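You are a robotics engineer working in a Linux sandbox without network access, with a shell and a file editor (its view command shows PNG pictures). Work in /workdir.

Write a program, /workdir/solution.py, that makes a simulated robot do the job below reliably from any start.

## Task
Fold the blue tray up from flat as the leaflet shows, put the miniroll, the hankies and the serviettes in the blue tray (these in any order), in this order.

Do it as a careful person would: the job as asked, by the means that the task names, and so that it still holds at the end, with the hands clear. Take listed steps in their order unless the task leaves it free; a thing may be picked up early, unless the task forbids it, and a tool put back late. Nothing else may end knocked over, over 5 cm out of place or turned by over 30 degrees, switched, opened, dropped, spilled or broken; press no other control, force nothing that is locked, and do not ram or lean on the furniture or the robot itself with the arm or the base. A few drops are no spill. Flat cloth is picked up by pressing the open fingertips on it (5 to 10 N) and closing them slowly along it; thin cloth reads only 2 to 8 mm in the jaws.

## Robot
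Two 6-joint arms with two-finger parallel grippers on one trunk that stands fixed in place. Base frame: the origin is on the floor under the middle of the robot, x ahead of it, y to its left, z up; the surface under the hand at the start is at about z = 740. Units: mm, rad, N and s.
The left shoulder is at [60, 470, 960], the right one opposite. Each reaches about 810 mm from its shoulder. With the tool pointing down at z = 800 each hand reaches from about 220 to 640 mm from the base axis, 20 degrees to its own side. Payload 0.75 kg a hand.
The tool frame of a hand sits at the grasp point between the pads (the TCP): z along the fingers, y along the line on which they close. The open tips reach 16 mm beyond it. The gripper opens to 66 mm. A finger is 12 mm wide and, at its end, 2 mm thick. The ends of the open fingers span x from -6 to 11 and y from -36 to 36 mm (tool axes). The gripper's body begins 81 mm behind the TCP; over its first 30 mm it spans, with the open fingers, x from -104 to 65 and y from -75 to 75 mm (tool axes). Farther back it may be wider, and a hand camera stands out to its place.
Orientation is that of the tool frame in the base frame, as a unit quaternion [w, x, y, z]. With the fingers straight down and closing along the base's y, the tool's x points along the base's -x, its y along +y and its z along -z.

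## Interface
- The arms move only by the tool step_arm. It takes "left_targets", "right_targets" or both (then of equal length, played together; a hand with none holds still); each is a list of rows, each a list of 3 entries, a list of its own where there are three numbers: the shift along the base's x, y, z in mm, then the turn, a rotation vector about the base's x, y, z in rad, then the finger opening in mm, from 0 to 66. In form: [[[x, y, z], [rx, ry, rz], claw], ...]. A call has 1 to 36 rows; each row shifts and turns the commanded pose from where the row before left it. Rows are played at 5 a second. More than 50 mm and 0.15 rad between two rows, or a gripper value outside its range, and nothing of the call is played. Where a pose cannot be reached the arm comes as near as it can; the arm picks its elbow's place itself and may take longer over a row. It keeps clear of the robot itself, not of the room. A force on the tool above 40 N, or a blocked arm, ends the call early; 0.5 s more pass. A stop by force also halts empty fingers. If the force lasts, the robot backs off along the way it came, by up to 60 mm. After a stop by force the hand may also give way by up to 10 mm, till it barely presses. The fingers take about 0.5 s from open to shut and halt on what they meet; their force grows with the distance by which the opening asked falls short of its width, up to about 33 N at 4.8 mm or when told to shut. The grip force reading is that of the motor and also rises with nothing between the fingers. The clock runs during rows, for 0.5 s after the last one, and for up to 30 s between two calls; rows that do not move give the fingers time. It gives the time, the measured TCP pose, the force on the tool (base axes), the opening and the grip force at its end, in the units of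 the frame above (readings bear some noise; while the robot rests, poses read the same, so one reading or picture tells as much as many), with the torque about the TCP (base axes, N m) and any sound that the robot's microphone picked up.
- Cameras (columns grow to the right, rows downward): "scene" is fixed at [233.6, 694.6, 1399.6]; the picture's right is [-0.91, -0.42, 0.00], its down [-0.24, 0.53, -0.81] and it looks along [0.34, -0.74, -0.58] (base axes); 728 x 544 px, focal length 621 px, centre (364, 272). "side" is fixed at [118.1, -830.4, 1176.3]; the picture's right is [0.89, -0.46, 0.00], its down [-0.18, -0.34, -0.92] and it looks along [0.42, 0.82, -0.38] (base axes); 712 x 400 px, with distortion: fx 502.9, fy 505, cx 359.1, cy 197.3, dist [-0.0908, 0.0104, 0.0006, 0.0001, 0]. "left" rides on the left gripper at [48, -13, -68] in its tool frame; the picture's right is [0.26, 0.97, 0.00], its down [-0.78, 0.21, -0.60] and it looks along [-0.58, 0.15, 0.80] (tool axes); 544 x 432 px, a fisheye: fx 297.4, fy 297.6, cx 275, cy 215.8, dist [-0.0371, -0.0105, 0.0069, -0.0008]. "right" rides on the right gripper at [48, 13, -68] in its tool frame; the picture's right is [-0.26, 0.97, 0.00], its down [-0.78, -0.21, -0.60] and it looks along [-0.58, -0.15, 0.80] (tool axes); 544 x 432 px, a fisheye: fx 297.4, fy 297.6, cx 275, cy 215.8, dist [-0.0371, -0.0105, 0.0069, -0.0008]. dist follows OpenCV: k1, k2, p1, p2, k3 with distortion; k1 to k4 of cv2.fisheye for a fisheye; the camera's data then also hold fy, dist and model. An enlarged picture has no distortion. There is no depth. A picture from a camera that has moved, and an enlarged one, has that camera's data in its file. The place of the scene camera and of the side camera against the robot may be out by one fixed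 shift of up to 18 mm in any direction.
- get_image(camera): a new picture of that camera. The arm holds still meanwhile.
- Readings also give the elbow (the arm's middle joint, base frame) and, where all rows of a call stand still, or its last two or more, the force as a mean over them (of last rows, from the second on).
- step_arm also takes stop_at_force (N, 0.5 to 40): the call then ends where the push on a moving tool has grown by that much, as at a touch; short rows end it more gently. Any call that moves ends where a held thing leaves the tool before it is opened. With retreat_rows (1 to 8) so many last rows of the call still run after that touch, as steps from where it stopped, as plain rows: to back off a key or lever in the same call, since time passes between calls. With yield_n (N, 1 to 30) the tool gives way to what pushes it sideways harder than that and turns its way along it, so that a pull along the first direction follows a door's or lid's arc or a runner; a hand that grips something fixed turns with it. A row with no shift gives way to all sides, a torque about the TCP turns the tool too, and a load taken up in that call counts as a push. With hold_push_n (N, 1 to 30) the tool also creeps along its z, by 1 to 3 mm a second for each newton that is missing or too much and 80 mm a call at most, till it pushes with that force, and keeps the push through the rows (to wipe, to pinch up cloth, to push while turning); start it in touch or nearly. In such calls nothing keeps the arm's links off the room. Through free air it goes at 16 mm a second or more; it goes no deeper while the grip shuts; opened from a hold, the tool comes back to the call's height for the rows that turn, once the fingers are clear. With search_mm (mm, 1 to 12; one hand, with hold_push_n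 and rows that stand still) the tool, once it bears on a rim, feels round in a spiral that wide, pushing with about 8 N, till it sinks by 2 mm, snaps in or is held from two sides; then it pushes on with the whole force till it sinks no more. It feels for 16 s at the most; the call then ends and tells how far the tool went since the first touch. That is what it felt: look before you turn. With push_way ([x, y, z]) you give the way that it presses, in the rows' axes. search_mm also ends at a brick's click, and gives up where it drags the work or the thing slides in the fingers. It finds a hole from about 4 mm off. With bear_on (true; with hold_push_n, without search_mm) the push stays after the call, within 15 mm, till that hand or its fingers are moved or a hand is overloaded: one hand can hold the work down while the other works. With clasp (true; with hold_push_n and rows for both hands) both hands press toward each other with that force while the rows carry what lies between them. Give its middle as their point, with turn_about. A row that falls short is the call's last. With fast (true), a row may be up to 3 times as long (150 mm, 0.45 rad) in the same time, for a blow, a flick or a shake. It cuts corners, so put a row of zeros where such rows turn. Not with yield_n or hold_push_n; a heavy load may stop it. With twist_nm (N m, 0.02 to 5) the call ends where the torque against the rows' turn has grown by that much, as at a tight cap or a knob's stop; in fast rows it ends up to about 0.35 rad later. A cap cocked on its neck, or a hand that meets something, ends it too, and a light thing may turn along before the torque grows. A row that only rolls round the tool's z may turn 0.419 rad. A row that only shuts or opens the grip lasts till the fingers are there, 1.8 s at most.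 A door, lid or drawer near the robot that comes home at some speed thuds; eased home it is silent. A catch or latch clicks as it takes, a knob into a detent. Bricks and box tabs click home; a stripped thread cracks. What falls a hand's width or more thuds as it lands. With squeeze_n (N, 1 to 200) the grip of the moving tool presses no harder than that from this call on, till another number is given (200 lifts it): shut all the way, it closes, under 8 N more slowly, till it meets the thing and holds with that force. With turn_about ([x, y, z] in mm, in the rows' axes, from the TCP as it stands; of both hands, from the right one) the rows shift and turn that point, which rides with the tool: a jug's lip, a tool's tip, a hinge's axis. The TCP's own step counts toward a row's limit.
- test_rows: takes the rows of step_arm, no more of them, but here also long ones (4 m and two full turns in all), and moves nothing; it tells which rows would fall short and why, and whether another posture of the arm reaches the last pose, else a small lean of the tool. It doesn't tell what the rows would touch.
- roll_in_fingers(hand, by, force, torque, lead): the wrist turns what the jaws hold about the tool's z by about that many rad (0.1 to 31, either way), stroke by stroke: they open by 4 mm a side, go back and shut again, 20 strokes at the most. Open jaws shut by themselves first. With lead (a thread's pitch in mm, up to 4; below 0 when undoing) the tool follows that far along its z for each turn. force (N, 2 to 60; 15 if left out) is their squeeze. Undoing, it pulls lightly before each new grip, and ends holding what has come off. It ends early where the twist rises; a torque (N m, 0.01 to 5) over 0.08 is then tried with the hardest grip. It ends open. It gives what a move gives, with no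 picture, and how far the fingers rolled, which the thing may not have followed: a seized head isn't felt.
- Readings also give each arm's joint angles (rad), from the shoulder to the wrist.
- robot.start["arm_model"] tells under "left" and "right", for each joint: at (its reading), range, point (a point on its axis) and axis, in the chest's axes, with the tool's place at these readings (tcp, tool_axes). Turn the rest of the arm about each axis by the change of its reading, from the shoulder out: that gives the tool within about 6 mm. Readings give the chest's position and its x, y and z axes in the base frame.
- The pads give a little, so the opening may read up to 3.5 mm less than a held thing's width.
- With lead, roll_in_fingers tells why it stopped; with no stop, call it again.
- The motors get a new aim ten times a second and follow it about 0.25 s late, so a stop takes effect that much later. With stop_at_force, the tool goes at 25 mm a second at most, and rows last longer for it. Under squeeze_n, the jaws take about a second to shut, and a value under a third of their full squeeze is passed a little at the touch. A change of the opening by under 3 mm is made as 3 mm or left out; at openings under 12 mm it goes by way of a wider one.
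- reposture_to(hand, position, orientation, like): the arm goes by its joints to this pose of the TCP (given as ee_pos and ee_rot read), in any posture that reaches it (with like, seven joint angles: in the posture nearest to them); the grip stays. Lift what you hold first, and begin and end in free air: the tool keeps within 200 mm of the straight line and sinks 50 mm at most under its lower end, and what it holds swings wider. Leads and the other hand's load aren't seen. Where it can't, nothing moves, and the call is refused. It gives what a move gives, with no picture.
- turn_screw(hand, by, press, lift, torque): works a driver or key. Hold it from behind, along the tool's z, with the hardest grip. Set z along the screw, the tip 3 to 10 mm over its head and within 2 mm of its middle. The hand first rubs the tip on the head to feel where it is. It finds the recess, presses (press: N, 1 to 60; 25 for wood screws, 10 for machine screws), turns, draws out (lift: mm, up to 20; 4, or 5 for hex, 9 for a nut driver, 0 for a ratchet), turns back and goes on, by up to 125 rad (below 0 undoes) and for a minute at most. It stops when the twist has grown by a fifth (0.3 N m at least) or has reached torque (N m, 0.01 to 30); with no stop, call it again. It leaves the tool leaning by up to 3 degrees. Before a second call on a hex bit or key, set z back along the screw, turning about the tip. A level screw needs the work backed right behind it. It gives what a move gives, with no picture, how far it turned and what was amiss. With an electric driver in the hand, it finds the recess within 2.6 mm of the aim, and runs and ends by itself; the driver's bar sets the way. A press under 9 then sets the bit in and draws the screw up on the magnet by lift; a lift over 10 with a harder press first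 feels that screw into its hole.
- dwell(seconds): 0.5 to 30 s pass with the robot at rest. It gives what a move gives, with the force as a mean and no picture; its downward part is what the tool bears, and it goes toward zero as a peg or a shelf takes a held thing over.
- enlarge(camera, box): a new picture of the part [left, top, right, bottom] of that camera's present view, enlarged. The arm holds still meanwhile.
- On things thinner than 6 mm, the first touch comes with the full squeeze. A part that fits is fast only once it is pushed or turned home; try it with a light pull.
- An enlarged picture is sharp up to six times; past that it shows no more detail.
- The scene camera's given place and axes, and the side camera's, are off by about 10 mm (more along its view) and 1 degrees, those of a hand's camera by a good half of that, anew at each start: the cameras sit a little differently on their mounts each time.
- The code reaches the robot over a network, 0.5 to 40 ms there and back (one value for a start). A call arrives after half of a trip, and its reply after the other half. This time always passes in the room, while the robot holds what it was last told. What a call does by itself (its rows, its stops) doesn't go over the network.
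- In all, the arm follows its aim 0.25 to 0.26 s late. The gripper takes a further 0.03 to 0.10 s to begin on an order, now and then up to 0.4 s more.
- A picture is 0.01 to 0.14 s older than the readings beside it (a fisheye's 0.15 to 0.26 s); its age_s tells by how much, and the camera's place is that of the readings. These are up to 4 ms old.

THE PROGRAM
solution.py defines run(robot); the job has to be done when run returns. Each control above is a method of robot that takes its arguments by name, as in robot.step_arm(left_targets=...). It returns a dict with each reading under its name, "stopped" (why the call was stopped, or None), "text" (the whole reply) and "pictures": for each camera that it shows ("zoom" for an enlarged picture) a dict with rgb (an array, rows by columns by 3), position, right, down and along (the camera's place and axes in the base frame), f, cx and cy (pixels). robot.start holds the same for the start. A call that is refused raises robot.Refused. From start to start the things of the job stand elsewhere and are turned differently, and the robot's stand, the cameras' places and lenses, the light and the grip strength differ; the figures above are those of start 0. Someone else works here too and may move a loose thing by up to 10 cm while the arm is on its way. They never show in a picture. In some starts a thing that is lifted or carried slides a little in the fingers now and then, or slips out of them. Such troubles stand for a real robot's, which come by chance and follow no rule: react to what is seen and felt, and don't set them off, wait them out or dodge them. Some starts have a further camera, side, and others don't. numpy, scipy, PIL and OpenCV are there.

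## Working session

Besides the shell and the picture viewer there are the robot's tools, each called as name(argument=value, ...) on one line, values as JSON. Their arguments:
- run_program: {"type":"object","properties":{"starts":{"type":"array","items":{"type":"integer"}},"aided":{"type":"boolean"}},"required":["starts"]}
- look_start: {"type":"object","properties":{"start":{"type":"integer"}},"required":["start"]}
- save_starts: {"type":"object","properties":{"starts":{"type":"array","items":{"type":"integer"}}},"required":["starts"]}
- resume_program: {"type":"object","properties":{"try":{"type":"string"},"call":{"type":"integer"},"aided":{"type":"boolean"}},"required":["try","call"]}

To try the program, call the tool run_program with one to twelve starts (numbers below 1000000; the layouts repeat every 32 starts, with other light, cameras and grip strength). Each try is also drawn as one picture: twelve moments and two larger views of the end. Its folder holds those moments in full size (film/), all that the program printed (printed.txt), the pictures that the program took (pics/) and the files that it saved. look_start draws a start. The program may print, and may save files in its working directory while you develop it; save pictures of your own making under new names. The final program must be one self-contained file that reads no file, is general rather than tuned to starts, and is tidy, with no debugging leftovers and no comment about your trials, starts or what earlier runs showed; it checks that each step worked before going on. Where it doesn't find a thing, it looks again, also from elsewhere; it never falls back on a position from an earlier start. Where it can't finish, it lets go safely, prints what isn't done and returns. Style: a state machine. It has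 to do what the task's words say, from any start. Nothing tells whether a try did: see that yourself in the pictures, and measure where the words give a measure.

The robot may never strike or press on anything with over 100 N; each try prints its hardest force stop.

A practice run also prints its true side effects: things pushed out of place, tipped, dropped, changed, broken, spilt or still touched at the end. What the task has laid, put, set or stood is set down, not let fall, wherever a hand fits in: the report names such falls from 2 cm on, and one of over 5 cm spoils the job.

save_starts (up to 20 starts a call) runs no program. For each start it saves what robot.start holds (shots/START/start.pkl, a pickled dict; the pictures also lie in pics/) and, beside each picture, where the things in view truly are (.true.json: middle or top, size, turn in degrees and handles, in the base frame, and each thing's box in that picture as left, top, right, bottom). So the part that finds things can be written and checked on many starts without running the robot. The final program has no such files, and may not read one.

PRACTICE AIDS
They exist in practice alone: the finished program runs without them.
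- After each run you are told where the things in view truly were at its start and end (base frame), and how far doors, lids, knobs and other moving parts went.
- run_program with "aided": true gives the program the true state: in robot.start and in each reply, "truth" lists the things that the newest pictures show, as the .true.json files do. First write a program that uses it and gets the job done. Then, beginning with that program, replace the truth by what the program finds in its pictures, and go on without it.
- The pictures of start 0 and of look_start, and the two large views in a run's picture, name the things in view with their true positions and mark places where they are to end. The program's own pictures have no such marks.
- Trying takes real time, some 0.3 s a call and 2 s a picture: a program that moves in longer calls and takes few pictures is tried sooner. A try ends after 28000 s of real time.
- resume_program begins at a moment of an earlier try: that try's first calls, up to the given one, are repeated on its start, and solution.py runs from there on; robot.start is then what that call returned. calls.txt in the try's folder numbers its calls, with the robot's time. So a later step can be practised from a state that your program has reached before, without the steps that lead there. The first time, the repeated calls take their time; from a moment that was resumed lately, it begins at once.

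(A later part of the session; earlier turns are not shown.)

View /workdir/runs/003_start0/pics/001_zoom.png

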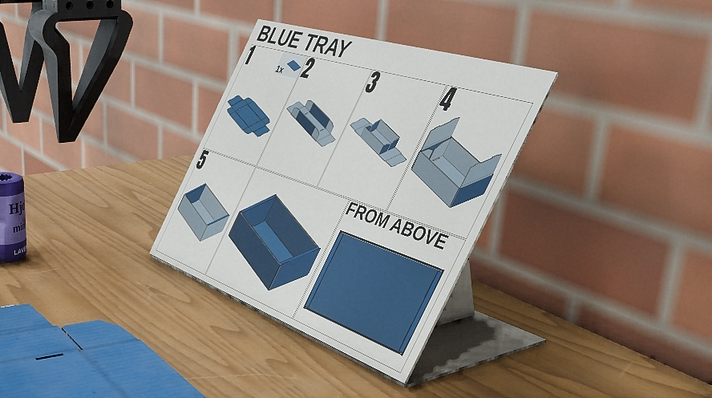

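View /workdir/runs/003_start0/pics/003_zoom.png

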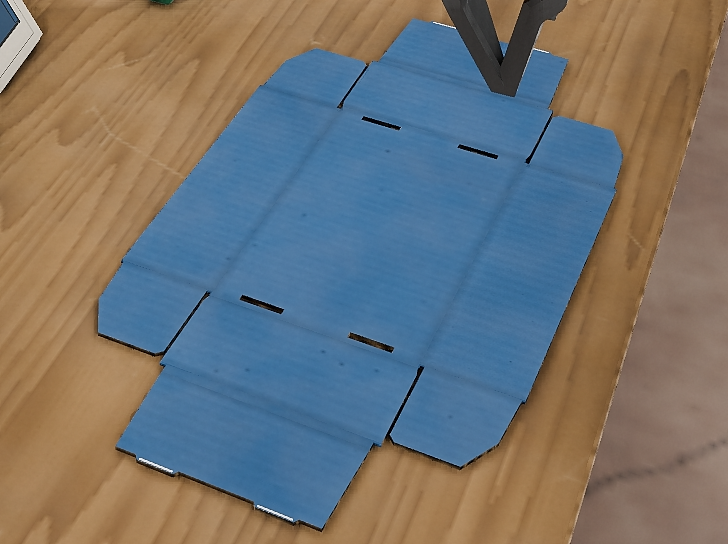

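View /workdir/runs/003_start0/pics/004_zoom.png

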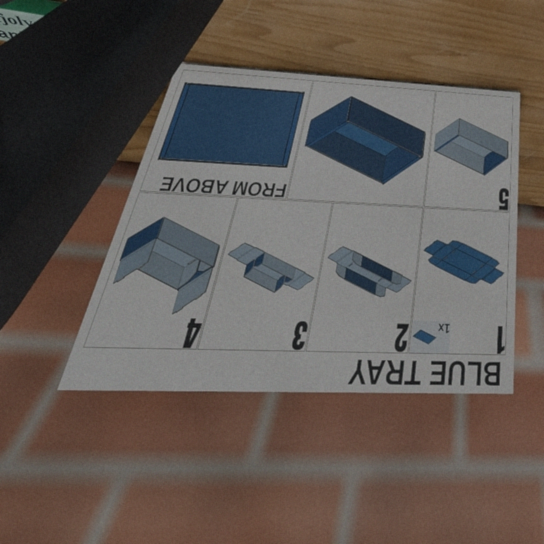

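View /workdir/runs/003_start0/pics/008_zoom.png

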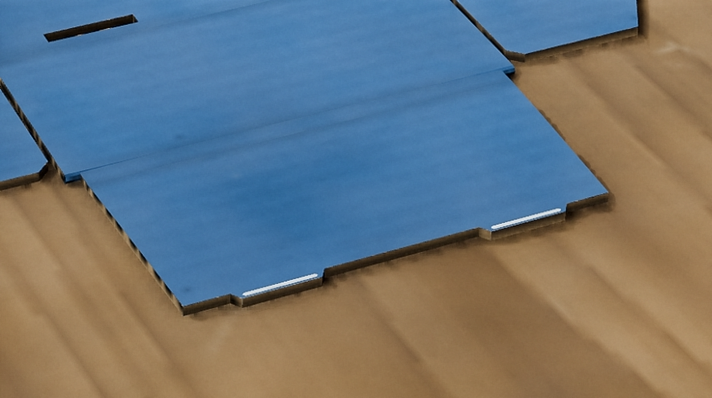

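View /workdir/runs/003_start0/pics/009_zoom.png

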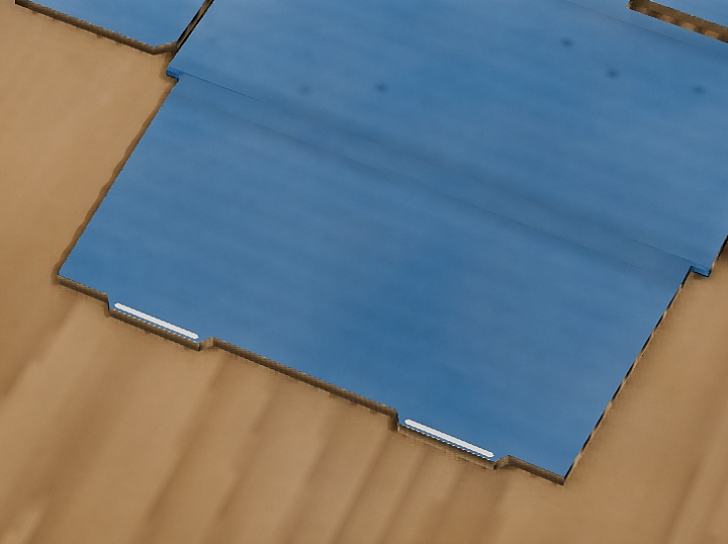

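View /workdir/runs/003_start0/film.png

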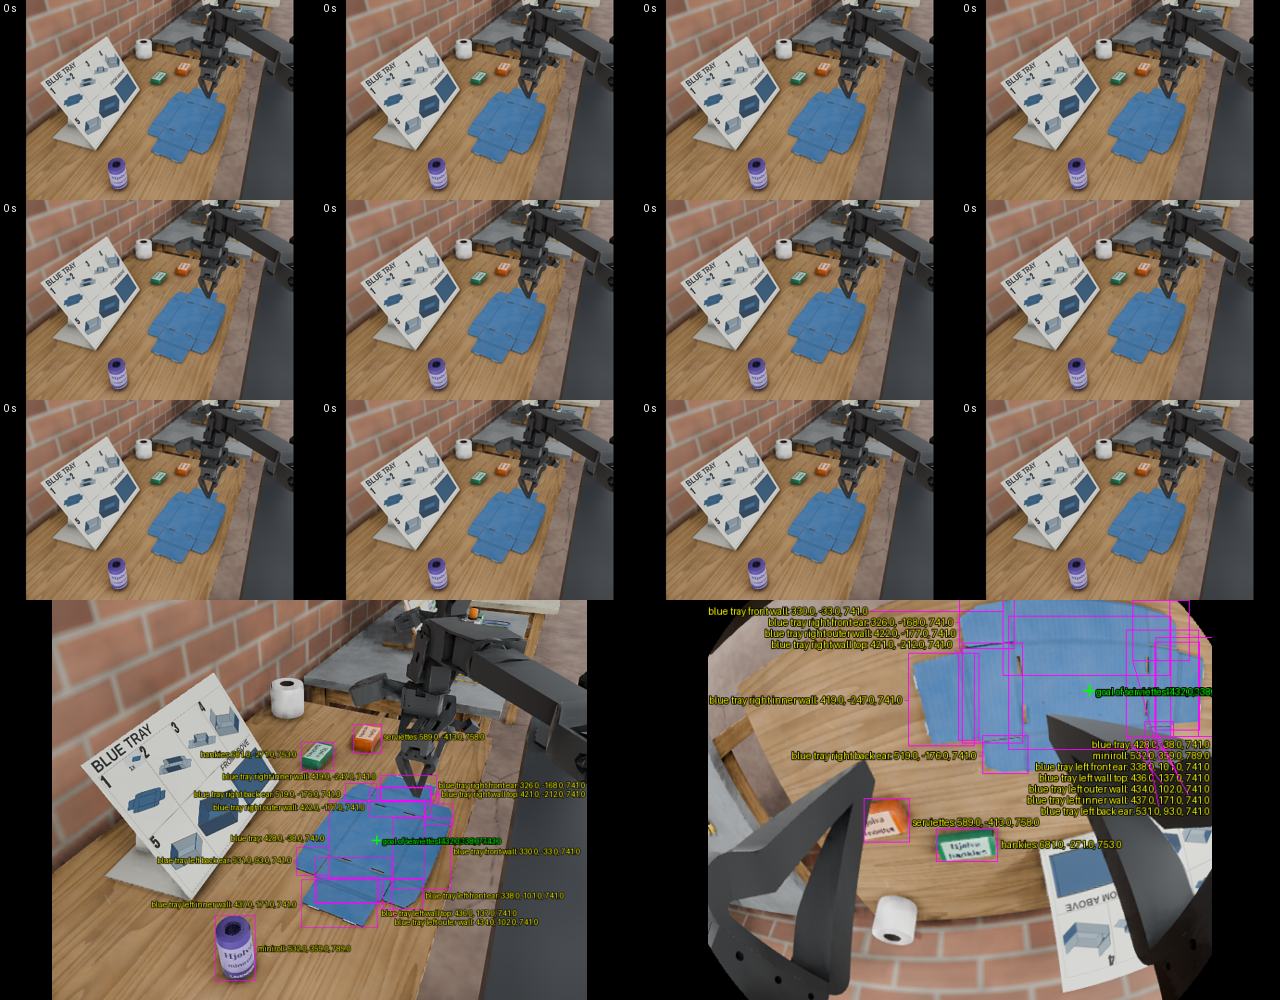

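```bash
cd /workdir; python3 -c "
import json,glob
import numpy as np
from collections import defaultdict
D=defaultdict(list)
for s in range(32):
    T={}
    for f in glob.glob(f'shots/{s}/pics/*.true.json'):
        for t in json.load(open(f))['things']: T[t['name']]=t
    c=np.array(T['blue tray']['centre']); a=np.radians(T['blue tray']['yaw'])
    R=np.array([[np.cos(a),np.sin(a),0],[-np.sin(a),np.cos(a),0],[0,0,1]])
    for n,t in T.items():
        if 'pivot' in t: D[n].append(np.r_[R@(t['pivot']-c),R@(t['centre']-c),R@t['axis']])
        elif n not in ('hankies','miniroll','serviettes','blue tray','blue tray inside'): print(s,n)
np.set_printoptions(precision=1,suppress=True)
for n in sorted(D): print(n,len(D[n]),np.mean(D[n],0))
"
cat > solution.py <<'E'
import numpy as np, time
def run(robot):
    def st(**k):
        t=time.time()
        r=robot.step_arm(**k)
        print('---',round(time.time()-t,2),list(r['pictures']),r['stopped'],r['t'])
        for h in ('left','right'):
            print(h,r[h+'_ee_pos'],r[h+'_ee_rot'],r[h+'_contact_force'],r[h+'_grip_width'])
        return r
    r=st(right_targets=[[[0,0,-30],[0,0,0],66]]*5)
    print(r['text']); print([k for k in r])
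    st(right_targets=[[[0,0,0],[0,0,0],66]]*3)
    st(right_targets=[[[0,0,0],[0,0,0],66]]*3)
    st(right_targets=[[[1,0,0],[0,0,0],66]]*2)
    st(right_targets=[[[1,0,0],[0,0,0],66]]*2)
    st(right_targets=[[[1,0,0],[0,0,0],66]]*2)
    st(right_targets=[[[0,0,1],[0,0,0],66]]*2)
    st(right_targets=[[[0,0,1],[0,0,0],66]]*2)
    st(right_targets=[[[0,0,1],[0,0,0],66]]*2)
    st(right_targets=[[[10,10,-14],[0,0,0],0]]*6)
    r=st(right_targets=[[[0,0,-4],[0,0,0],0]]*20,stop_at_force=6)
    print(r['text'])
    r=st(right_targets=[[[0,0,0],[0,0,0],0]]*3)
    r=st(right_targets=[[[0,0,0],[0,0,0],0]]*10,hold_push_n=5,bear_on=True)
    print(r['text'])
    r=robot.dwell(seconds=1); print(r['text'])
    r=st(right_targets=[[[0,0,5],[0,0,0],0]]*6)
    r=robot.test_rows(right_targets=[[[200,200,0],[0,0,0],0]]); print(r)
    r=robot.get_image(camera='right'); print([k for k in r]); print(r['text'])
E
```

```text
blue tray back wall 22 [-0.2 66.6  0.  -0.3 98.2  0.   1.   0.   0. ]
blue tray front wall 29 [  0.  -66.4   0.    0.2 -98.1   0.   -1.   -0.    0. ]
blue tray left back ear 24 [-104.8   98.7    0.  -134.8   96.7    0.    -0.     1.     0. ]
blue tray left front ear 30 [-104.9  -98.7    0.  -134.9  -96.7    0.    -0.     1.     0. ]
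blue tray left inner wall 32 [-178.1   -0.1    0.  -209.2   -0.1    0.    -0.     1.     0. ]
blue tray left outer wall 32 [-108.4   -0.1    0.  -140.    -0.1    0.    -0.     1.     0. ]
blue tray left wall top 32 [-171.4   -0.     0.  -174.8   -0.1    0.    -0.     1.     0. ]
blue tray right back ear 23 [104.9  98.8   0.  134.8  96.8   0.    0.   -1.    0. ]
blue tray right front ear 32 [105.  -98.7   0.  134.9 -96.6   0.    0.   -1.    0. ]
blue tray right inner wall 32 [178.1   0.    0.  209.1   0.1   0.    0.   -1.    0. ]
blue tray right outer wall 32 [108.4   0.1   0.  139.9   0.1   0.    0.   -1.    0. ]
blue tray right wall top 32 [171.4   0.2   0.  174.7   0.1   0.    0.   -1.    0. ]
```

run_program(starts=[0], aided=true)

```text
start 0: the program ran to its end; ended at 22 s after 17 calls; force stops 0; side effects: none; picture: runs/004_start0/film.png
truly, at the start (base frame, mm): blue tray middle [428.0, -38.0, 741.0], turned -92.0 degrees; miniroll middle [532.0, 359.0, 789.0], turned -37.0 degrees; blue tray inside top [432.0, -38.0, 743.0], turned -92.0 degrees; hankies middle [681.0, -271.0, 753.0], turned 89.0 degrees; serviettes middle [589.0, -413.0, 758.0], turned 93.0 degrees; blue tray left front ear middle [338.0, 101.0, 741.0], turned to 0.0 degrees (shut 90.0, open 0.0); blue tray right wall top middle [421.0, -212.0, 741.0], turned to 0.0 degrees (shut 90.0, open 0.0); blue tray right front ear middle [326.0, -168.0, 741.0], turned to 0.0 degrees (shut 90.0, open 0.0); blue tray right outer wall middle [422.0, -177.0, 741.0], turned to 0.0 degrees (shut 90.0, open 0.0); blue tray left wall top middle [436.0, 137.0, 741.0], turned to 0.0 degrees (shut 90.0, open 0.0); blue tray right inner wall middle [419.0, -247.0, 741.0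], turned to 0.0 degrees (shut 90.0, open 0.0); blue tray left outer wall middle [434.0, 102.0, 741.0], turned to 0.0 degrees (shut 90.0, open 0.0); blue tray left inner wall middle [437.0, 171.0, 741.0], turned to 0.0 degrees (shut 90.0, open 0.0); blue tray front wall middle [330.0, -33.0, 741.0], turned to 0.0 degrees (shut 90.0, open 0.0); blue tray right back ear middle [519.0, -176.0, 741.0], turned to 0.0 degrees (shut 90.0, open 0.0); blue tray left back ear middle [531.0, 93.0, 741.0], turned to 0.0 degrees (shut 90.0, open 0.0)
truly, at the end (base frame, mm): blue tray middle [429.0, -37.0, 741.0], turned -93.0 degrees; miniroll middle [532.0, 359.0, 789.0], turned -37.0 degrees; blue tray inside top [433.0, -37.0, 743.0], turned -93.0 degrees; hankies middle [681.0, -271.0, 753.0], turned 89.0 degrees; serviettes middle [589.0, -413.0, 758.0], turned 93.0 degrees; blue tray right outer wall middle [423.0, -177.0, 742.0], turned to 0.0 degrees (shut 90.0, open 0.0); blue tray right wall top middle [421.0, -212.0, 742.0], turned to -0.0 degrees (shut 90.0, open 0.0); blue tray right back ear middle [519.0, -176.0, 742.0], turned to 0.0 degrees (shut 90.0, open 0.0); blue tray right inner wall middle [420.0, -246.0, 742.0], turned to -0.0 degrees (shut 90.0, open 0.0); blue tray right front ear middle [326.0, -168.0, 742.0], turned to 0.0 degrees (shut 90.0, open 0.0); blue tray back wall middle [527.0, -41.0, 742.0], turned to 0.0 degrees (shut 90.0, open 0.0); blue tray front wall middle [331.0, -33.0, 742.0], turned to 0.0 degrees (shut 90.0, open 0.0); blue tray left outer wall middle [435.0, 103.0, 742.0], turned to 0.0 degrees (shut 90.0, open 0.0); blue tray left back ear middle [531.0, 93.0, 742.0], turned to 0.0 degrees (shut 90.0, open 0.0); blue tray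 left front ear middle [338.0, 102.0, 742.0], turned to 0.0 degrees (shut 90.0, open 0.0); blue tray left wall top middle [436.0, 138.0, 742.0], turned to -0.0 degrees (shut 90.0, open 0.0)
truly, parts that move: blue tray left front ear turns from 90 (shut) to 0 (open) degrees: 0 at the start, 0 to 0 on the way, 0 at the end; blue tray right wall top turns from 90 (shut) to 0 (open) degrees: 0 at the start, 0 to 0 on the way, -0 at the end; blue tray right front ear turns from 90 (shut) to 0 (open) degrees: 0 at the start, 0 to 0 on the way, 0 at the end; blue tray right outer wall turns from 90 (shut) to 0 (open) degrees: 0 at the start, 0 to 0 on the way, 0 at the end; blue tray left wall top turns from 90 (shut) to 0 (open) degrees: 0 at the start, 0 to 0 on the way, -0 at the end; blue tray right inner wall turns from 90 (shut) to 0 (open) degrees: 0 at the start, 0 to 0 on the way, -0 at the end; blue tray left outer wall turns from 90 (shut) to 0 (open) degrees: 0 at the start, 0 to 0 on the way, 0 at the end; blue tray left inner wall turns from 90 (shut) to 0 (open) degrees: 0 at the start, 0 to 0 on the way, 0 at the end
aw': 89.0, 'tilt': 0, 'foot_top_z': [740.0, 766.0]}, {'name': 'serviettes', 'centre': [589.0, -413.0, 758.0], 'size': [100.0, 52.0, 36.0], 'yaw': 93.0, 'tilt': 0, 'foot_top_z': [740.0, 776.0]}, {'name': 'blue tray right outer wall', 'centre': [423.0, -177.0, 742.0], 'moves': 'turns', 'axis': [-1.0, 0.04, 0.0], 'pivot': [424.0, -145.0, 741.0], 'now': 0.0, 'shut_open': [90.0, 0.0]}, {'name': 'blue tray right wall top', 'centre': [421.0, -212.0, 742.0], 'moves': 'turns', 'axis': [-1.0, 0.04, 0.0], 'pivot': [421.0, -208.0, 742.0], 'now': -0.0, 'shut_open': [90.0, 0.0]}, {'name': 'blue tray right back ear', 'centre': [519.0, -176.0, 742.0], 'handles':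 [[514.0, -200.0, 742.0]], 'moves': 'turns', 'axis': [-1.0, 0.04, 0.0], 'pivot': [523.0, -146.0, 742.0], 'now': 0.0, 'shut_open': [90.0, 0.0]}, {'name': 'blue tray right inner wall', 'centre': [420.0, -246.0, 742.0], 'handles': [[419.0, -269.0, 742.0]], 'moves': 'turns', 'axis': [-1.0, 0.04, 0.0], 'pivot': [421.0, -215.0, 742.0], 'now': -0.0, 'shut_open': [90.0, 0.0]}, {'name': 'blue tray right front ear', 'centre': [326.0, -168.0, 742.0], 'handles': [[329.0, -192.0, 742.0]], 'moves': 'turns', 'axis': [-1.0, 0.04, 0.0], 'pivot': [325.0, -138.0, 742.0], 'now': 0.0, 'shut_open': [90.0, 0.0]}, {'name': 'blue tray back wall', 'centre': [527.0, -41.0, 742.0], 'moves': 'turns', 'axis': [-0.04, -1.0, 0.0], 'pivot': [495.0, -40.0, 741.0], 'now': 0.0, 'shut_open': [90.0, 0.0]}, {'name': 'blue tray front wall', 'centre': [331.0, -33.0, 742.0], 'moves': 'turns', 'axis': [0.04, 1.0, 0.0], 'pivot': [362.0, -34.0, 741.0], 'now': 0.0, 'shut_open': [90.0, 0.0]}, {'name': 'blue tray left outer wall', 'centre': [435.0, 103.0, 742.0], 'moves': 'turns', 'axis': [1.0, -0.04, 0.0], 'pivot': [433.0, 71.0, 741.0], 'now': 0.0, 'shut_open': [90.0, 0.0]}, {'name': 'blue tray left back ear', 'centre': [531.0, 93.0, 742.0], 'handles': [[528.0, 118.0, 742.0]], 'moves': 'turns', 'axis': [1.0, -0.04, 0.0], 'pivot': [532.0, 63.0, 742.0], 'now': 0.0, 'shut_open': [90.0, 0.0]}, {'name': 'blue tray left front ear', 'centre': [338.0, 102.0, 742.0], 'handles': [[343.0, 126.0, 742.0]], 'moves': 'turns', 'axis': [1.0, -0.04, 0.0], 'pivot': [335.0, 72.0, 742.0], 'now': 0.0, 'shut_open': [90.0, 0.0]}, {'name': 'blue tray left wall top', 'centre': [436.0, 138.0, 742.0], 'moves': 'turns', 'axis': [1.0, -0.04, 0.0], 'pivot': [436.0, 134.0, 742.0], 'now': -0.0, 'shut_open': [90.0, 0.0]}], 'pictures': {}}
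['stopped', 'text', 'taken', 'truth', 'pictures']
taken
```

```bash
cd /workdir; cut -c1-400 runs/004_start0/printed.txt; cat runs/004_start0/calls.txt; ls runs/004_start0/pics
```

```text
--- 1.29 [] None 1.6
left [329.8, 126.8, 1025.1] [-0.004, 0.002, 1.0, 0.007] [-0.6, 0.8, -1.0] 66.0
right [365.6, -202.0, 891.4] [-0.002, -0.003, 1.0, -0.001] [1.7, 0.3, 3.5] 66.0
t: 1.6
left_ee_pos: [329.8, 126.8, 1025.1]
left_ee_rot: [-0.004, 0.002, 1.0, 0.007]
left_contact_force: [-0.6, 0.8, -1.0]
left_ft_torque: [-0.15, -0.03, -0.02]
left_grip_width: 66.0
left_finger_force: 0.1
left_joint angles: [0.906, 0.279, 0.0, 1.316, -0.003, 1.564, 0.901]
left_elbow: [146.0, 359.8, 1232.2]
right_ee_pos: [365.6, -202.0, 891.4]
right_ee_rot: [-0.002, -0.003, 1.0, -0.001]
right_contact_force: [1.7, 0.3, 3.5]
right_ft_torque: [-0.15, 0.04, 0.03]
right_grip_width: 66.0
right_finger_force: 0.1
right_joint angles: [0.719, 0.286, 0.0, 1.77, 0.002, 1.089, 0.712]
right_elbow: [166.9, -376.9, 1231.2]
right joints allow a turn about the tool's z of: [2.269, -3.665]
chest position: [0.2, 0.1, 960.0]
chest axes: [[1.0, 0.0, 0.0], [0.0, 1.0, 0.0], [0.0, 0.0, 1.0]]
['stopped', 'text', 't', 'left_ee_pos', 'left_ee_rot', 'left_contact_force', 'left_ft_torque', 'left_grip_width', 'left_finger_force', 'left_joint angles', 'left_elbow', 'right_ee_pos', 'right_ee_rot', 'right_contact_force', 'right_ft_torque', 'right_grip_width', 'right_finger_force', 'right_joint angles', 'right_elbow', "right joints allow a turn about the tool's z of", 'chest position', 'chest a
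--- 0.84 [] None 2.7
left [329.8, 126.8, 1025.2] [-0.004, 0.002, 1.0, 0.007] [-1.2, 0.4, -1.1] 66.0
right [365.5, -201.9, 890.9] [-0.001, -0.003, 1.0, 0.0] [1.7, -0.2, 3.2] 66.0
--- 0.96 [] None 3.8
left [329.8, 126.8, 1025.2] [-0.004, 0.002, 1.0, 0.007] [-0.7, 1.3, -0.5] 66.0
right [365.4, -201.9, 890.7] [-0.002, -0.003, 1.0, -0.001] [1.6, 1.4, 2.8] 66.0
--- 0.8 [] None 4.7
left [329.8, 126.8, 1025.2] [-0.004, 0.002, 1.0, 0.008] [-0.7, 1.1, -0.2] 66.0
right [365.2, -202.2, 888.3] [-0.003, -0.004, 1.0, -0.003] [-3.0, -2.7, 1.8] 66.0
--- 0.94 [] None 5.6
left [329.8, 126.8, 1025.2] [-0.004, 0.002, 1.0, 0.008] [0.5, 0.7, -0.9] 66.0
right [366.6, -204.1, 886.2] [-0.005, -0.004, 1.0, -0.003] [-5.2, -3.7, -0.5] 66.0
--- 1.61 [] None 6.5
left [329.7, 126.8, 1025.2] [-0.004, 0.002, 1.0, 0.008] [-0.3, 0.5, -0.3] 66.0
right [368.9, -203.3, 886.5] [-0.004, -0.003, 1.0, -0.003] [-6.2, -5.1, 0.3] 66.0
--- 0.74 [] None 7.5
left [329.7, 126.8, 1025.2] [-0.004, 0.002, 1.0, 0.008] [-0.3, 1.6, -0.7] 66.0
right [368.9, -204.0, 887.2] [-0.006, -0.004, 1.0, -0.004] [-4.6, -1.9, -2.0] 66.0
--- 0.87 [] None 8.4
left [329.7, 126.8, 1025.2] [-0.004, 0.002, 1.0, 0.008] [-1.3, 0.9, -0.8] 66.0
right [368.7, -204.5, 887.4] [-0.007, -0.003, 1.0, -0.005] [-5.4, -4.3, -2.4] 66.0
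--- 0.82 [] None 9.3
left [329.7, 126.8, 1025.2] [-0.004, 0.002, 1.0, 0.008] [-1.8, 1.2, -0.4] 66.0
right [368.4, -204.9, 887.9] [-0.009, -0.004, 1.0, -0.006] [-1.9, -1.5, -2.7] 66.0
--- 1.89 [] None 11.0
left [329.7, 126.8, 1025.2] [-0.004, 0.003, 1.0, 0.008] [-0.4, 0.4, -0.7] 66.0
right [430.6, -144.4, 807.7] [-0.007, -0.004, 1.0, -0.004] [-7.5, -5.7, 0.7] 0.0
--- 4.38 [] stopped in row 16 (right hand): the force on the tool changed by as much as was asked; the commanded pose now lies on the row's line, as far along as the tool got 14.7
left [329.7, 126.8, 1025.2] [-0.004, 0.003, 1.0, 0.008] [-0.2, 1.1, -0.2] 66.0
right [431.1, -143.4, 758.3] [-0.004, -0.003, 1.0, -0.002] [1.4, 1.1, -0.3] 0.0
t: 14.7
left_ee_pos: [329.7, 126.8, 1025.2]
left_ee_rot: [-0.004, 0.003, 1.0, 0.008]
left_contact_force: [-0.2, 1.1, -0.2]
left_ft_torque: [-0.1, 0.01, 0.0]
left_grip_width: 66.0
left_finger_force: 0.1
left_joint angles: [0.906, 0.279, 0.0, 1.314, -0.003, 1.564, 0.901]
left_elbow: [146.0, 359.8, 1232.2]
right_ee_pos: [431.1, -143.4, 758.3]
right_ee_rot: [-0.004, -0.003, 1.0, -0.002]
right_contact_force: [1.4, 1.1, -0.3]
right_ft_torque: [0.09, -0.2, 0.03]
right_grip_width: 0.0
right_finger_force: 25.5
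right_joint angles: [0.721, 0.773, 0.0, 1.419, 0.003, 0.956, 0.71]
right_elbow: [250.0, -303.1, 1133.0]
right joints allow a turn about the tool's z of: [2.269, -3.665]
chest position: [0.2, 0.1, 960.0]
chest axes: [[1.0, 0.0, 0.0], [0.0, 1.0, 0.0], [0.0, 0.0, 1.0]]
stopped in row 16 (right hand): the force on the tool changed by as much as was asked; the commanded pose now lies on the row's line, as far along as the tool got
--- 1.73 [] None 15.8
left [329.7, 126.8, 1025.3] [-0.004, 0.003, 1.0, 0.008] [-0.2, 0.6, -1.2] 66.0
right [431.0, -143.4, 758.4] [-0.004, -0.003, 1.0, -0.002] [5.1, 4.1, 0.8] 0.0
--- 4.31 [] None 18.3
left [329.6, 126.7, 1025.2] [-0.004, 0.003, 1.0, 0.008] [0.1, -0.1, -0.8] 66.0
right [431.6, -142.9, 758.3] [-0.002, -0.004, 1.0, -0.001] [-2.3, -2.8, 7.0] 0.0
t: 18.3
left_ee_pos: [329.6, 126.7, 1025.2]
left_ee_rot: [-0.004, 0.003, 1.0, 0.008]
left_contact_force: [0.1, -0.1, -0.8]
left_mean force: [-0.16, 0.57, -0.28]
left_ft_torque: [-0.06, 0.03, -0.01]
left_grip_width: 66.0
left_finger_force: 0.0
left_joint angles: [0.908, 0.279, 0.0, 1.314, -0.003, 1.564, 0.901]
left_elbow: [146.0, 359.8, 1232.2]
right_ee_pos: [431.6, -142.9, 758.3]
right_ee_rot: [-0.002, -0.004, 1.0, -0.001]
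right_contact_force: [-2.3, -2.8, 7.0]
right_mean force: [-0.93, -1.06, 7.42]
right_still pressing with: 5
right_ft_torque: [0.11, -0.04, -0.01]
right_grip_width: 0.0
right_finger_force: 25.6
right_joint angles: [0.721, 0.773, 0.0, 1.421, 0.002, 0.953, 0.712]
right_elbow: [249.1, -303.3, 1133.3]
right joints allow a turn about the tool's z of: [2.269, -3.665]
chest position: [0.1, 0.1, 960.0]
chest axes: [[1.0, 0.0, 0.0001], [0.0, 1.0, 0.0], [-0.0001, 0.0, 1.0]]
t: 19.8
left_ee_pos: [329.6, 126.7, 1025.2]
left_ee_rot: [-0.004, 0.003, 1.0, 0.008]
left_contact_force: [-0.5, 0.1, 0.2]
left_mean force: [-0.02, 0.48, -0.44]
left_ft_torque: [-0.04, -0.01, 0.05]
left_grip_width: 66.0
left_finger_force: 0.0
left_joint angles: [0.908, 0.279, 0.0, 1.314, -0.003, 1.564, 0.901]
left_elbow: [146.0, 359.8, 1232.2]
right_ee_pos: [431.7, -142.9, 758.3]
right_ee_rot: [-0.002, -0.004, 1.0, -0.001]
right_contact_force: [-2.5, -2.2, 7.6]
right_mean force: [-2.06, -2.27, 7.44]
right_still pressing with: 5
right_ft_torque: [0.04, 0.08, 0.0]
right_grip_width: 0.0
right_finger_force: 26.1
right_joint angles: [0.721, 0.773, 0.0, 1.419, 0.002, 0.953, 0.714]
right_elbow: [249.1, -303.3, 1133.3]
chest position: [0.1, 0.1, 960.0]
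chest axes: [[1.0, 0.0, 0.0001], [0.0, 1.0, 0.0], [-0.0001, 0.0, 1.0]]
--- 2.07 [] None 21.5
left [329.6, 126.7, 1025.2] [-0.004, 0.003, 1.0, 0.008] [-0.3, 0.1, -0.8] 66.0
right [426.3, -147.1, 769.7] [-0.014, -0.004, 1.0, -0.011] [3.0, 3.3, -4.8] 0.0
{'stopped': None, 'text': 'right hand would fall short: row 1 (row 1: joint 2 at its end (1 is at the shoulder); short by 178.0 mm and 0.0 rad; no clear posture reaches the last pose from here)', 'right hand would fall short': 'row 1 (row 1: joint 2 at its end (1 is at the shoulder); short by 178.0 mm and 0.0 rad; no clear posture reaches the last pose from here)', 'truth': [{'name': 'blue tray', 
['stopped', 'text', 'taken', 'truth', 'pictures']
taken
1 1.6 s step_arm
2 2.7 s step_arm
3 3.8 s step_arm
4 4.7 s step_arm
5 5.6 s step_arm
6 6.5 s step_arm
7 7.5 s step_arm
8 8.4 s step_arm
9 9.3 s step_arm
10 11.0 s step_arm
11 14.7 s step_arm
12 15.8 s step_arm
13 18.3 s step_arm
14 19.8 s dwell
15 21.5 s step_arm
16 21.6 s test_rows
17 21.6 s get_image
000_left.json
000_left.png
000_right.json
000_right.png
000_scene.json
000_scene.png
000_side.json
000_side.png
020_right.json
020_right.png
```

```bash
cd /workdir; mkdir -p dev; cat > dev/lib0.py <<'E'
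import numpy as np, time, json
from scipy.spatial.transform import Rotation as Rot
np.set_printoptions(precision=1,suppress=True,linewidth=200)
rad=np.radians
def unit(v):
    v=np.asarray(v,float); return v/np.linalg.norm(v)
def quat2R(q): return Rot.from_quat([q[1],q[2],q[3],q[0]]).as_matrix()
def R2quat(R):
    q=Rot.from_matrix(R).as_quat(); return [float(q[3]),float(q[0]),float(q[1]),float(q[2])]
def rv(v): return Rot.from_rotvec(v).as_matrix()
def logR(R): return Rot.from_matrix(R).as_rotvec()
def frame(z,y):
    z=unit(z); y=unit(np.asarray(y,float)-z*np.dot(y,z)); return np.c_[np.cross(y,z),y,z]
def lean(az,tilt,roll=0):
    """tool leaning by tilt deg toward azimuth az; roll 0: jaws close level, across the lean"""
    a,t=rad(az),rad(tilt)
    z=[np.cos(a)*np.sin(t),np.sin(a)*np.sin(t),-np.cos(t)]
    return frame(z,[-np.sin(a),np.cos(a),0])@rv([0,0,rad(roll)])
SH={'left':np.array([60,470,960.]),'right':np.array([60,-470,960.])}
class Rig:
    def __init__(s,robot):
        s.r=robot; s.last=robot.start; s.truth={}
        s.cmd={}
        s.take(robot.start)
        for h in SH: s.cmd[h]=[s.pos(h),s.R(h),s.last[h+'_grip_width']]
    def take(s,r):
        if 'left_ee_pos' in r: s.last=r
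        for t in r.get('truth',[]) or []: s.truth[t['name']]=t
        s.seen=[t['name'] for t in r.get('truth',[]) or []]
        return r
    def pos(s,h): return np.array(s.last[h+'_ee_pos'])
    def R(s,h): return quat2R(s.last[h+'_ee_rot'])
    def tip(s,h): return s.pos(h)+16*s.R(h)[:,2]
    def ctip(s,h): return s.cmd[h][0]+16*s.cmd[h][1][:,2]
    def F(s,h): return np.array(s.last[h+'_contact_force'])
    def plan(s,h,wps,v,w):
        p,R,g=s.cmd[h]; t=p+16*R[:,2]; out=[]
        for wp in wps:
            t2=t if wp[0] is None else np.asarray(wp[0],float)
            R2=R if len(wp)<2 or wp[1] is None else wp[1]
            g2=g if len(wp)<3 or wp[2] is None else wp[2]
            d=logR(R2@R.T)
            n=max(1,int(np.ceil(np.linalg.norm(t2-t)/v)),int(np.ceil(np.linalg.norm(d)/w)))
            for i in range(1,n+1):
                Ri=rv(d*i/n)@R; out.append((t+(t2-t)*i/n-16*Ri[:,2],Ri,g2))
            t,R,g=t2,R2,g2
        return out
    def go(s,left=None,right=None,v=30,w=0.12,rest=0,**kw):
        P={h:s.plan(h,W,v,w) for h,W in (('left',left),('right',right)) if W}
        n=max(len(p) for p in P.values())+rest
        for p in P.values(): p+= [p[-1]]*(n-len(p))
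        for i in range(0,n,36):
            a={}
            for h,pl in P.items():
                rows=[]; p,R,g=s.cmd[h]
                for q,Q,g2 in pl[i:i+36]:
                    rows.append([[float(x) for x in q-p],[float(x) for x in logR(Q@R.T)],float(g2)]); p,R,g=q,Q,g2
                a[h+'_targets']=rows; s.cmd[h]=[p,R,g]
            r=s.take(s.r.step_arm(**a,**kw))
            extra=[l for l in r['text'].split('\n') if not l.startswith(('left_','right_','t:','chest','left joints','right joints'))]
            if extra: print('   !!',' | '.join(extra)[:400])
            if r['stopped']:
                for h in P: s.cmd[h]=[s.pos(h),s.R(h),s.cmd[h][2]]
                return r
        return r
    def angles(s):
        N=['front wall','back wall','left front ear','left back ear','right front ear','right back ear','left outer wall','left wall top','left inner wall','right outer wall','right wall top','right inner wall']
        o=[]
        for n in N:
            t=s.truth.get('blue tray '+n)
            if t and abs(t['now'])>0.5: o.append(''.join(x[0] for x in n.split())+('=' if 'blue tray '+n in s.seen else '~')+'%d'%t['now'])
        t=s.truth.get('blue tray',{})
        return ' '.join(o)+' | %s %s t%s'%(t.get('centre'),t.get('yaw'),t.get('tilt'))
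    def log(s,tag,*hs):
        o='%s t=%.0f '%(tag,s.last['t'])
        for h in hs: o+='%s tip%s err%s F%s w%.0f '%(h[0],s.loc(s.tip(h)),s.T.T@(s.tip(h)-s.ctip(h)),s.T.T@s.F(h),s.last[h+'_grip_width'])
        print(o,s.angles())
    def set_tray(s):
        t=s.truth['blue tray']; a=(t['yaw']+90+90)%180-90
        s.yaw=a; s.T=rv([0,0,rad(a)]); s.c=np.array([t['centre'][0],t['centre'][1],740.])
    def P(s,x,y,z): return s.c+s.T@np.array([x,y,z],float)
    def loc(s,p): return s.T.T@(p-s.c)
    def L(s,az,tilt,roll=0): return lean(az+s.yaw,tilt,roll)
    def snap(s,cam,pt=None,size=120):
        if pt is None: return s.take(s.r.get_image(camera=cam))
        c=s.r.start['pictures'][cam]; d=np.asarray(pt)-c['position']
        u=c['cx']+c['f']*d@c['right']/(d@c['along']); v=c['cy']+c['f']*d@c['down']/(d@c['along'])
        k=c['f']*size/(d@c['along']); H,W=c['rgb'].shape[:2]
        box=[int(max(0,u-k)),int(max(0,v-k*H/W)),int(min(W,u+k)),int(min(H,v+k*H/W))]
        return s.take(s.r.enlarge(camera=cam,box=box))
E
cat > dev/mk.sh <<'E'
#!/bin/bash
cat /workdir/dev/lib0.py "$1" > /workdir/solution.py
E
cat > dev/mont.py <<'E'
import sys,glob,os
from PIL import Image,ImageDraw
# mont.py run [cols] [width] [pattern/indices]
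run=sys.argv[1]
if run=='last': run=sorted(glob.glob('/workdir/runs/*'))[-1]
elif not os.path.isdir(run): run=sorted(glob.glob('/workdir/runs/%s*'%run))[-1]
cols=int(sys.argv[2]) if len(sys.argv)>2 else 3
w=int(sys.argv[3]) if len(sys.argv)>3 else 480
fs=[f for f in sorted(glob.glob(run+'/pics/*.png')) if '/000_' not in f]
if len(sys.argv)>4:
    a=sys.argv[4]
    if a=='film': fs=sorted(glob.glob(run+'/film/*.png'))
    elif ':' in a: fs=eval('fs[%s]'%a)
    elif a[0].isdigit() or a[0]=='-': fs=[fs[int(i)] for i in a.split(',')]
    else: fs=[f for f in fs if a in os.path.basename(f)]
    if len(sys.argv)>5: fs=eval('fs[%s]'%sys.argv[5])
ims=[Image.open(f).convert('RGB') for f in fs]
h=max(int(w*i.size[1]/i.size[0]) for i in ims)
M=Image.new('RGB',(cols*w,h*((len(ims)+cols-1)//cols)))
for k,(f,i) in enumerate(zip(fs,ims)):
    i=i.resize((w,int(w*i.size[1]/i.size[0])),Image.LANCZOS); ImageDraw.Draw(i).text((3,3),os.path.basename(f)[:-4],fill=(255,255,0))
    M.paste(i,((k%cols)*w,(k//cols)*h))
M.save('/workdir/my/m.png'); print(run,len(ims),M.size)
E
chmod +x dev/mk.sh
cat > dev/e1.py <<'E'
def run(robot):
    g=Rig(robot); g.set_tray(); P=g.P; L=g.L
    # finger shape pictures
    g.go(right=[(P(0,-200,130),lean(27,0),66)],left=[(P(-120,100,120),L(-30,35,0),0)])
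    g.snap('side',g.pos('right')+[0,0,50],130)
    g.go(right=[(P(0,-200,130),lean(27,0),0)],rest=2)
    g.snap('side',g.pos('right')+[0,0,50],130)
    g.go(right=[(P(0,-200,130),lean(-27,0),0)],rest=2)
    g.snap('side',g.pos('right')+[0,0,50],130)
    g.go(right=[(P(0,-200,130),lean(62,0),0)],rest=2)
    g.snap('side',g.pos('right')+[0,0,50],130)
    g.go(right=[(P(20,-70,40),L(60,30),0)],left=[(P(-145,50,30),L(-30,35,0),0)])
    g.log('above','left','right')
    g.go(right=[(P(20,-70,-15),)],left=[(P(-145,50,-8),)],v=8)
    g.log('down','left','right')
    g.snap('scene',P(-60,50,0),130)
    g.go(left=[(P(-115,50,-8),)],v=5)
    g.log('push','left','right')
    g.snap('scene',P(-60,50,0),130)
    for x,z in [(-113,5),(-108,15),(-100,25),(-85,35),(-66,42),(-50,42)]:
        g.go(left=[(P(x,50,z),)],v=4)
        g.log('arc','left')
    g.snap('scene',P(-60,50,0),130)
    g.go(left=[(P(-140,50,50),)],v=15)
    g.log('off','left')
    g.take(robot.dwell(seconds=3)); g.log('wait')
    g.snap('scene',P(-60,50,0),130)
E
dev/mk.sh dev/e1.py
```

```text
(no output)
```

run_program(starts=[0], aided=true)

```text
start 0: the program ran to its end; ended at 29 s after 23 calls; force stops 1, the hardest at 40 N; side effects: smp tray is still touched; picture: runs/005_start0/film.png
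truly, at the start (base frame, mm): blue tray middle [428.0, -38.0, 741.0], turned -92.0 degrees; miniroll middle [532.0, 359.0, 789.0], turned -37.0 degrees; blue tray inside top [432.0, -38.0, 743.0], turned -92.0 degrees; hankies middle [681.0, -271.0, 753.0], turned 89.0 degrees; serviettes middle [589.0, -413.0, 758.0], turned 93.0 degrees; blue tray left front ear middle [338.0, 101.0, 741.0], turned to 0.0 degrees (shut 90.0, open 0.0); blue tray right wall top middle [421.0, -212.0, 741.0], turned to 0.0 degrees (shut 90.0, open 0.0); blue tray right front ear middle [326.0, -168.0, 741.0], turned to 0.0 degrees (shut 90.0, open 0.0); blue tray right outer wall middle [422.0, -177.0, 741.0], turned to 0.0 degrees (shut 90.0, open 0.0); blue tray left wall top middle [436.0, 137.0, 741.0], turned to 0.0 degrees (shut 90.0, open 0.0); blue tray right inner wall middle [419.0, -247.0, 741.0], turned to 0.0 degrees (shut 90.0, open 0.0); blue tray left outer wall middle [434.0, 102.0, 741.0], turned to 0.0 degrees (shut 90.0, open 0.0); blue tray left inner wall middle [437.0, 171.0, 741.0], turned to 0.0 degrees (shut 90.0, open 0.0); blue tray front wall middle [330.0, -33.0, 741.0], turned to 0.0 degrees (shut 90.0, open 0.0); blue tray right back ear middle [519.0, -176.0, 741.0], turned to 0.0 degrees (shut 90.0, open 0.0); blue tray left back ear middle [531.0, 93.0, 741.0], turned to 0.0 degrees (shut 90.0, open 0.0)
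truly, at the end (base frame, mm): blue tray middle [442.0, -32.0, 741.0], turned -94.0 degrees; miniroll middle [532.0, 359.0, 789.0], turned -37.0 degrees; blue tray inside top [446.0, -32.0, 743.0], turned -94.0 degrees; hankies middle [681.0, -271.0, 753.0], turned 89.0 degrees; serviettes middle [589.0, -413.0, 758.0], turned 93.0 degrees; blue tray right outer wall middle [432.0, -171.0, 741.0], turned to 0.0 degrees (shut 90.0, open 0.0); blue tray front wall middle [344.0, -25.0, 741.0], turned to -0.0 degrees (shut 90.0, open 0.0); blue tray right wall top middle [430.0, -206.0, 741.0], turned to 0.0 degrees (shut 90.0, open 0.0); blue tray right back ear middle [529.0, -173.0, 742.0], turned to 0.0 degrees (shut 90.0, open 0.0); blue tray back wall middle [540.0, -39.0, 742.0], turned to 0.0 degrees (shut 90.0, open 0.0); blue tray right front ear middle [336.0, -159.0, 742.0], turned to 0.0 degrees (shut 90.0, open 0.0); blue tray left front ear middle [355.0, 110.0, 742.0], turned to 0.0 degrees (shut 90.0, open 0.0); blue tray right inner wall middle [427.0, -240.0, 742.0], turned to -0.0 degrees (shut 90.0, open 0.0); blue tray left outer wall middle [452.0, 108.0, 742.0], turned to 0.2 degrees (shut 90.0, open 0.0); blue tray left wall top middle [455.0, 143.0, 742.0], turned to -0.1 degrees (shut 90.0, open 0.0); blue tray left back ear middle [548.0, 96.0, 742.0], turned to 0.0 degrees (shut 90.0, open 0.0)
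truly, parts that move: blue tray left front ear turns from 90 (shut) to 0 (open) degrees: 0 at the start, 0 to 0 on the way, 0 at the end; blue tray right wall top turns from 90 (shut) to 0 (open) degrees: 0 at the start, 0 to 0 on the way, 0 at the end; blue tray right front ear turns from 90 (shut) to 0 (open) degrees: 0 at the start, 0 to 0 on the way, 0 at the end; blue tray right outer wall turns from 90 (shut) to 0 (open) degrees: 0 at the start, 0 to 0 on the way, 0 at the end; blue tray left wall top turns from 90 (shut) to 0 (open) degrees: 0 at the start, -0.1 to 0 on the way, -0.1 at the end; blue tray right inner wall turns from 90 (shut) to 0 (open) degrees: 0 at the start, 0 to 0 on the way, -0 at the end; blue tray left outer wall turns from 90 (shut) to 0 (open) degrees: 0 at the start, 0 to 0.8 on the way, 0.2 at the end; blue tray left inner wall turns from 90 (shut) to 0 (open) degrees: 0 at the start, -0.1 to 0 on the way, -0.1 at the end
above t=11 l tip[-147.   58.   32.] err[-2.  8.  2.] F[-1.9  4.7  4.3] w0 r tip[ 18.4 -70.5  42.8] err[-1.6 -0.5  2.8] F[-0.1 -0.4  4.4] w0   | [428.0, -38.0, 741.0] -92.0 t0
down t=13 l tip[-144.9   53.8    4.4] err[ 0.1  3.8 12.4] F[-8.  14.2 21.5] w0 r tip[ 24.  -65.4   7.1] err[ 4.   4.6 22.1] F[-11.  -11.7  26.6] w0  low=0 | [435.0, -32.0, 741.0] -93.0 t0
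   !! stops so far: 1, the hardest at 40 N | stopped in row 4 (left hand): the force on the tool passed its limit at 40 N (the readings are from after the stop); the commanded pose is now the measured one
push t=15 l tip[-142.    52.4    4.7] err[0. 0. 0.] F[-0.4  1.4  0.1] w0 r tip[ 23.9 -64.8   7.9] err[ 3.9  5.2 22.9] F[-1.4 -0.7  4.3] w0   | [436.0, -31.0, 741.0] -93.0 t0
   !! stops so far: 1, the hardest at 40 N
arc t=17 l tip[-119.5   47.4    7.4] err[-6.5 -2.6  2.4] F[-4.4  5.5  4.3] w0   | [437.0, -32.0, 741.0] -93.0 t0
   !! stops so far: 1, the hardest at 40 N
arc t=18 l tip[-117.    48.5    7.2] err[-9.  -1.5 -7.8] F[-1.7 -2.2 -1.5] w0   | [439.0, -32.0, 741.0] -93.0 t0
   !! stops so far: 1, the hardest at 40 N
arc t=19 l tip[-106.3   53.    11.1] err[ -6.3   3.  -13.9] F[-0.2  0.1 -4.6] w0   | [442.0, -32.0, 742.0] -94.0 t0
   !! stops so far: 1, the hardest at 40 N
arc t=21 l tip[-90.5  53.7  21.7] err[ -5.5   3.7 -13.3] F[-0.7 -0.2 -5.7] w0   | [442.0, -32.0, 742.0] -94.0 t0
   !! stops so far: 1, the hardest at 40 N
arc t=22 l tip[-71.5  52.9  30.8] err[ -5.5   2.9 -11.2] F[-0.8  1.5 -2.7] w0   | [442.0, -32.0, 742.0] -94.0 t0
   !! stops so far: 1, the hardest at 40 N
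arc t=24 l tip[-54.5  50.3  40.5] err[-4.5  0.3 -1.5] F[-3.1  5.   2.1] w0   | [442.0, -32.0, 741.0] -94.0 t0
   !! stops so far: 1, the hardest at 40 N
off t=26 l tip[-141.1   48.3   41.8] err[-1.1 -1.7 -8.2] F[ 2.6 -6.2 -5.6] w0   | [442.0, -32.0, 741.0] -94.0 t0
wait t=29   | [442.0, -32.0, 741.0] -94.0 t0
```

```bash
cd /workdir; cat $(ls -d runs/* | tail -1)/printed.txt | cut -c1-260; python3 dev/mont.py last 3 600
```

```text
above t=11 l tip[-147.   58.   32.] err[-2.  8.  2.] F[-1.9  4.7  4.3] w0 r tip[ 18.4 -70.5  42.8] err[-1.6 -0.5  2.8] F[-0.1 -0.4  4.4] w0   | [428.0, -38.0, 741.0] -92.0 t0
down t=13 l tip[-144.9   53.8    4.4] err[ 0.1  3.8 12.4] F[-8.  14.2 21.5] w0 r tip[ 24.  -65.4   7.1] err[ 4.   4.6 22.1] F[-11.  -11.7  26.6] w0  low=0 | [435.0, -32.0, 741.0] -93.0 t0
   !! stops so far: 1, the hardest at 40 N | stopped in row 4 (left hand): the force on the tool passed its limit at 40 N (the readings are from after the stop); the commanded pose is now the measured one
push t=15 l tip[-142.    52.4    4.7] err[0. 0. 0.] F[-0.4  1.4  0.1] w0 r tip[ 23.9 -64.8   7.9] err[ 3.9  5.2 22.9] F[-1.4 -0.7  4.3] w0   | [436.0, -31.0, 741.0] -93.0 t0
   !! stops so far: 1, the hardest at 40 N
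arc t=17 l tip[-119.5   47.4    7.4] err[-6.5 -2.6  2.4] F[-4.4  5.5  4.3] w0   | [437.0, -32.0, 741.0] -93.0 t0
   !! stops so far: 1, the hardest at 40 N
arc t=18 l tip[-117.    48.5    7.2] err[-9.  -1.5 -7.8] F[-1.7 -2.2 -1.5] w0   | [439.0, -32.0, 741.0] -93.0 t0
   !! stops so far: 1, the hardest at 40 N
arc t=19 l tip[-106.3   53.    11.1] err[ -6.3   3.  -13.9] F[-0.2  0.1 -4.6] w0   | [442.0, -32.0, 742.0] -94.0 t0
   !! stops so far: 1, the hardest at 40 N
arc t=21 l tip[-90.5  53.7  21.7] err[ -5.5   3.7 -13.3] F[-0.7 -0.2 -5.7] w0   | [442.0, -32.0, 742.0] -94.0 t0
   !! stops so far: 1, the hardest at 40 N
arc t=22 l tip[-71.5  52.9  30.8] err[ -5.5   2.9 -11.2] F[-0.8  1.5 -2.7] w0   | [442.0, -32.0, 742.0] -94.0 t0
   !! stops so far: 1, the hardest at 40 N
arc t=24 l tip[-54.5  50.3  40.5] err[-4.5  0.3 -1.5] F[-3.1  5.   2.1] w0   | [442.0, -32.0, 741.0] -94.0 t0
   !! stops so far: 1, the hardest at 40 N
off t=26 l tip[-141.1   48.3   41.8] err[-1.1 -1.7 -8.2] F[ 2.6 -6.2 -5.6] w0   | [442.0, -32.0, 741.0] -94.0 t0
wait t=29   | [442.0, -32.0, 741.0] -94.0 t0
/workdir/runs/005_start0 8 (1800, 1344)
```

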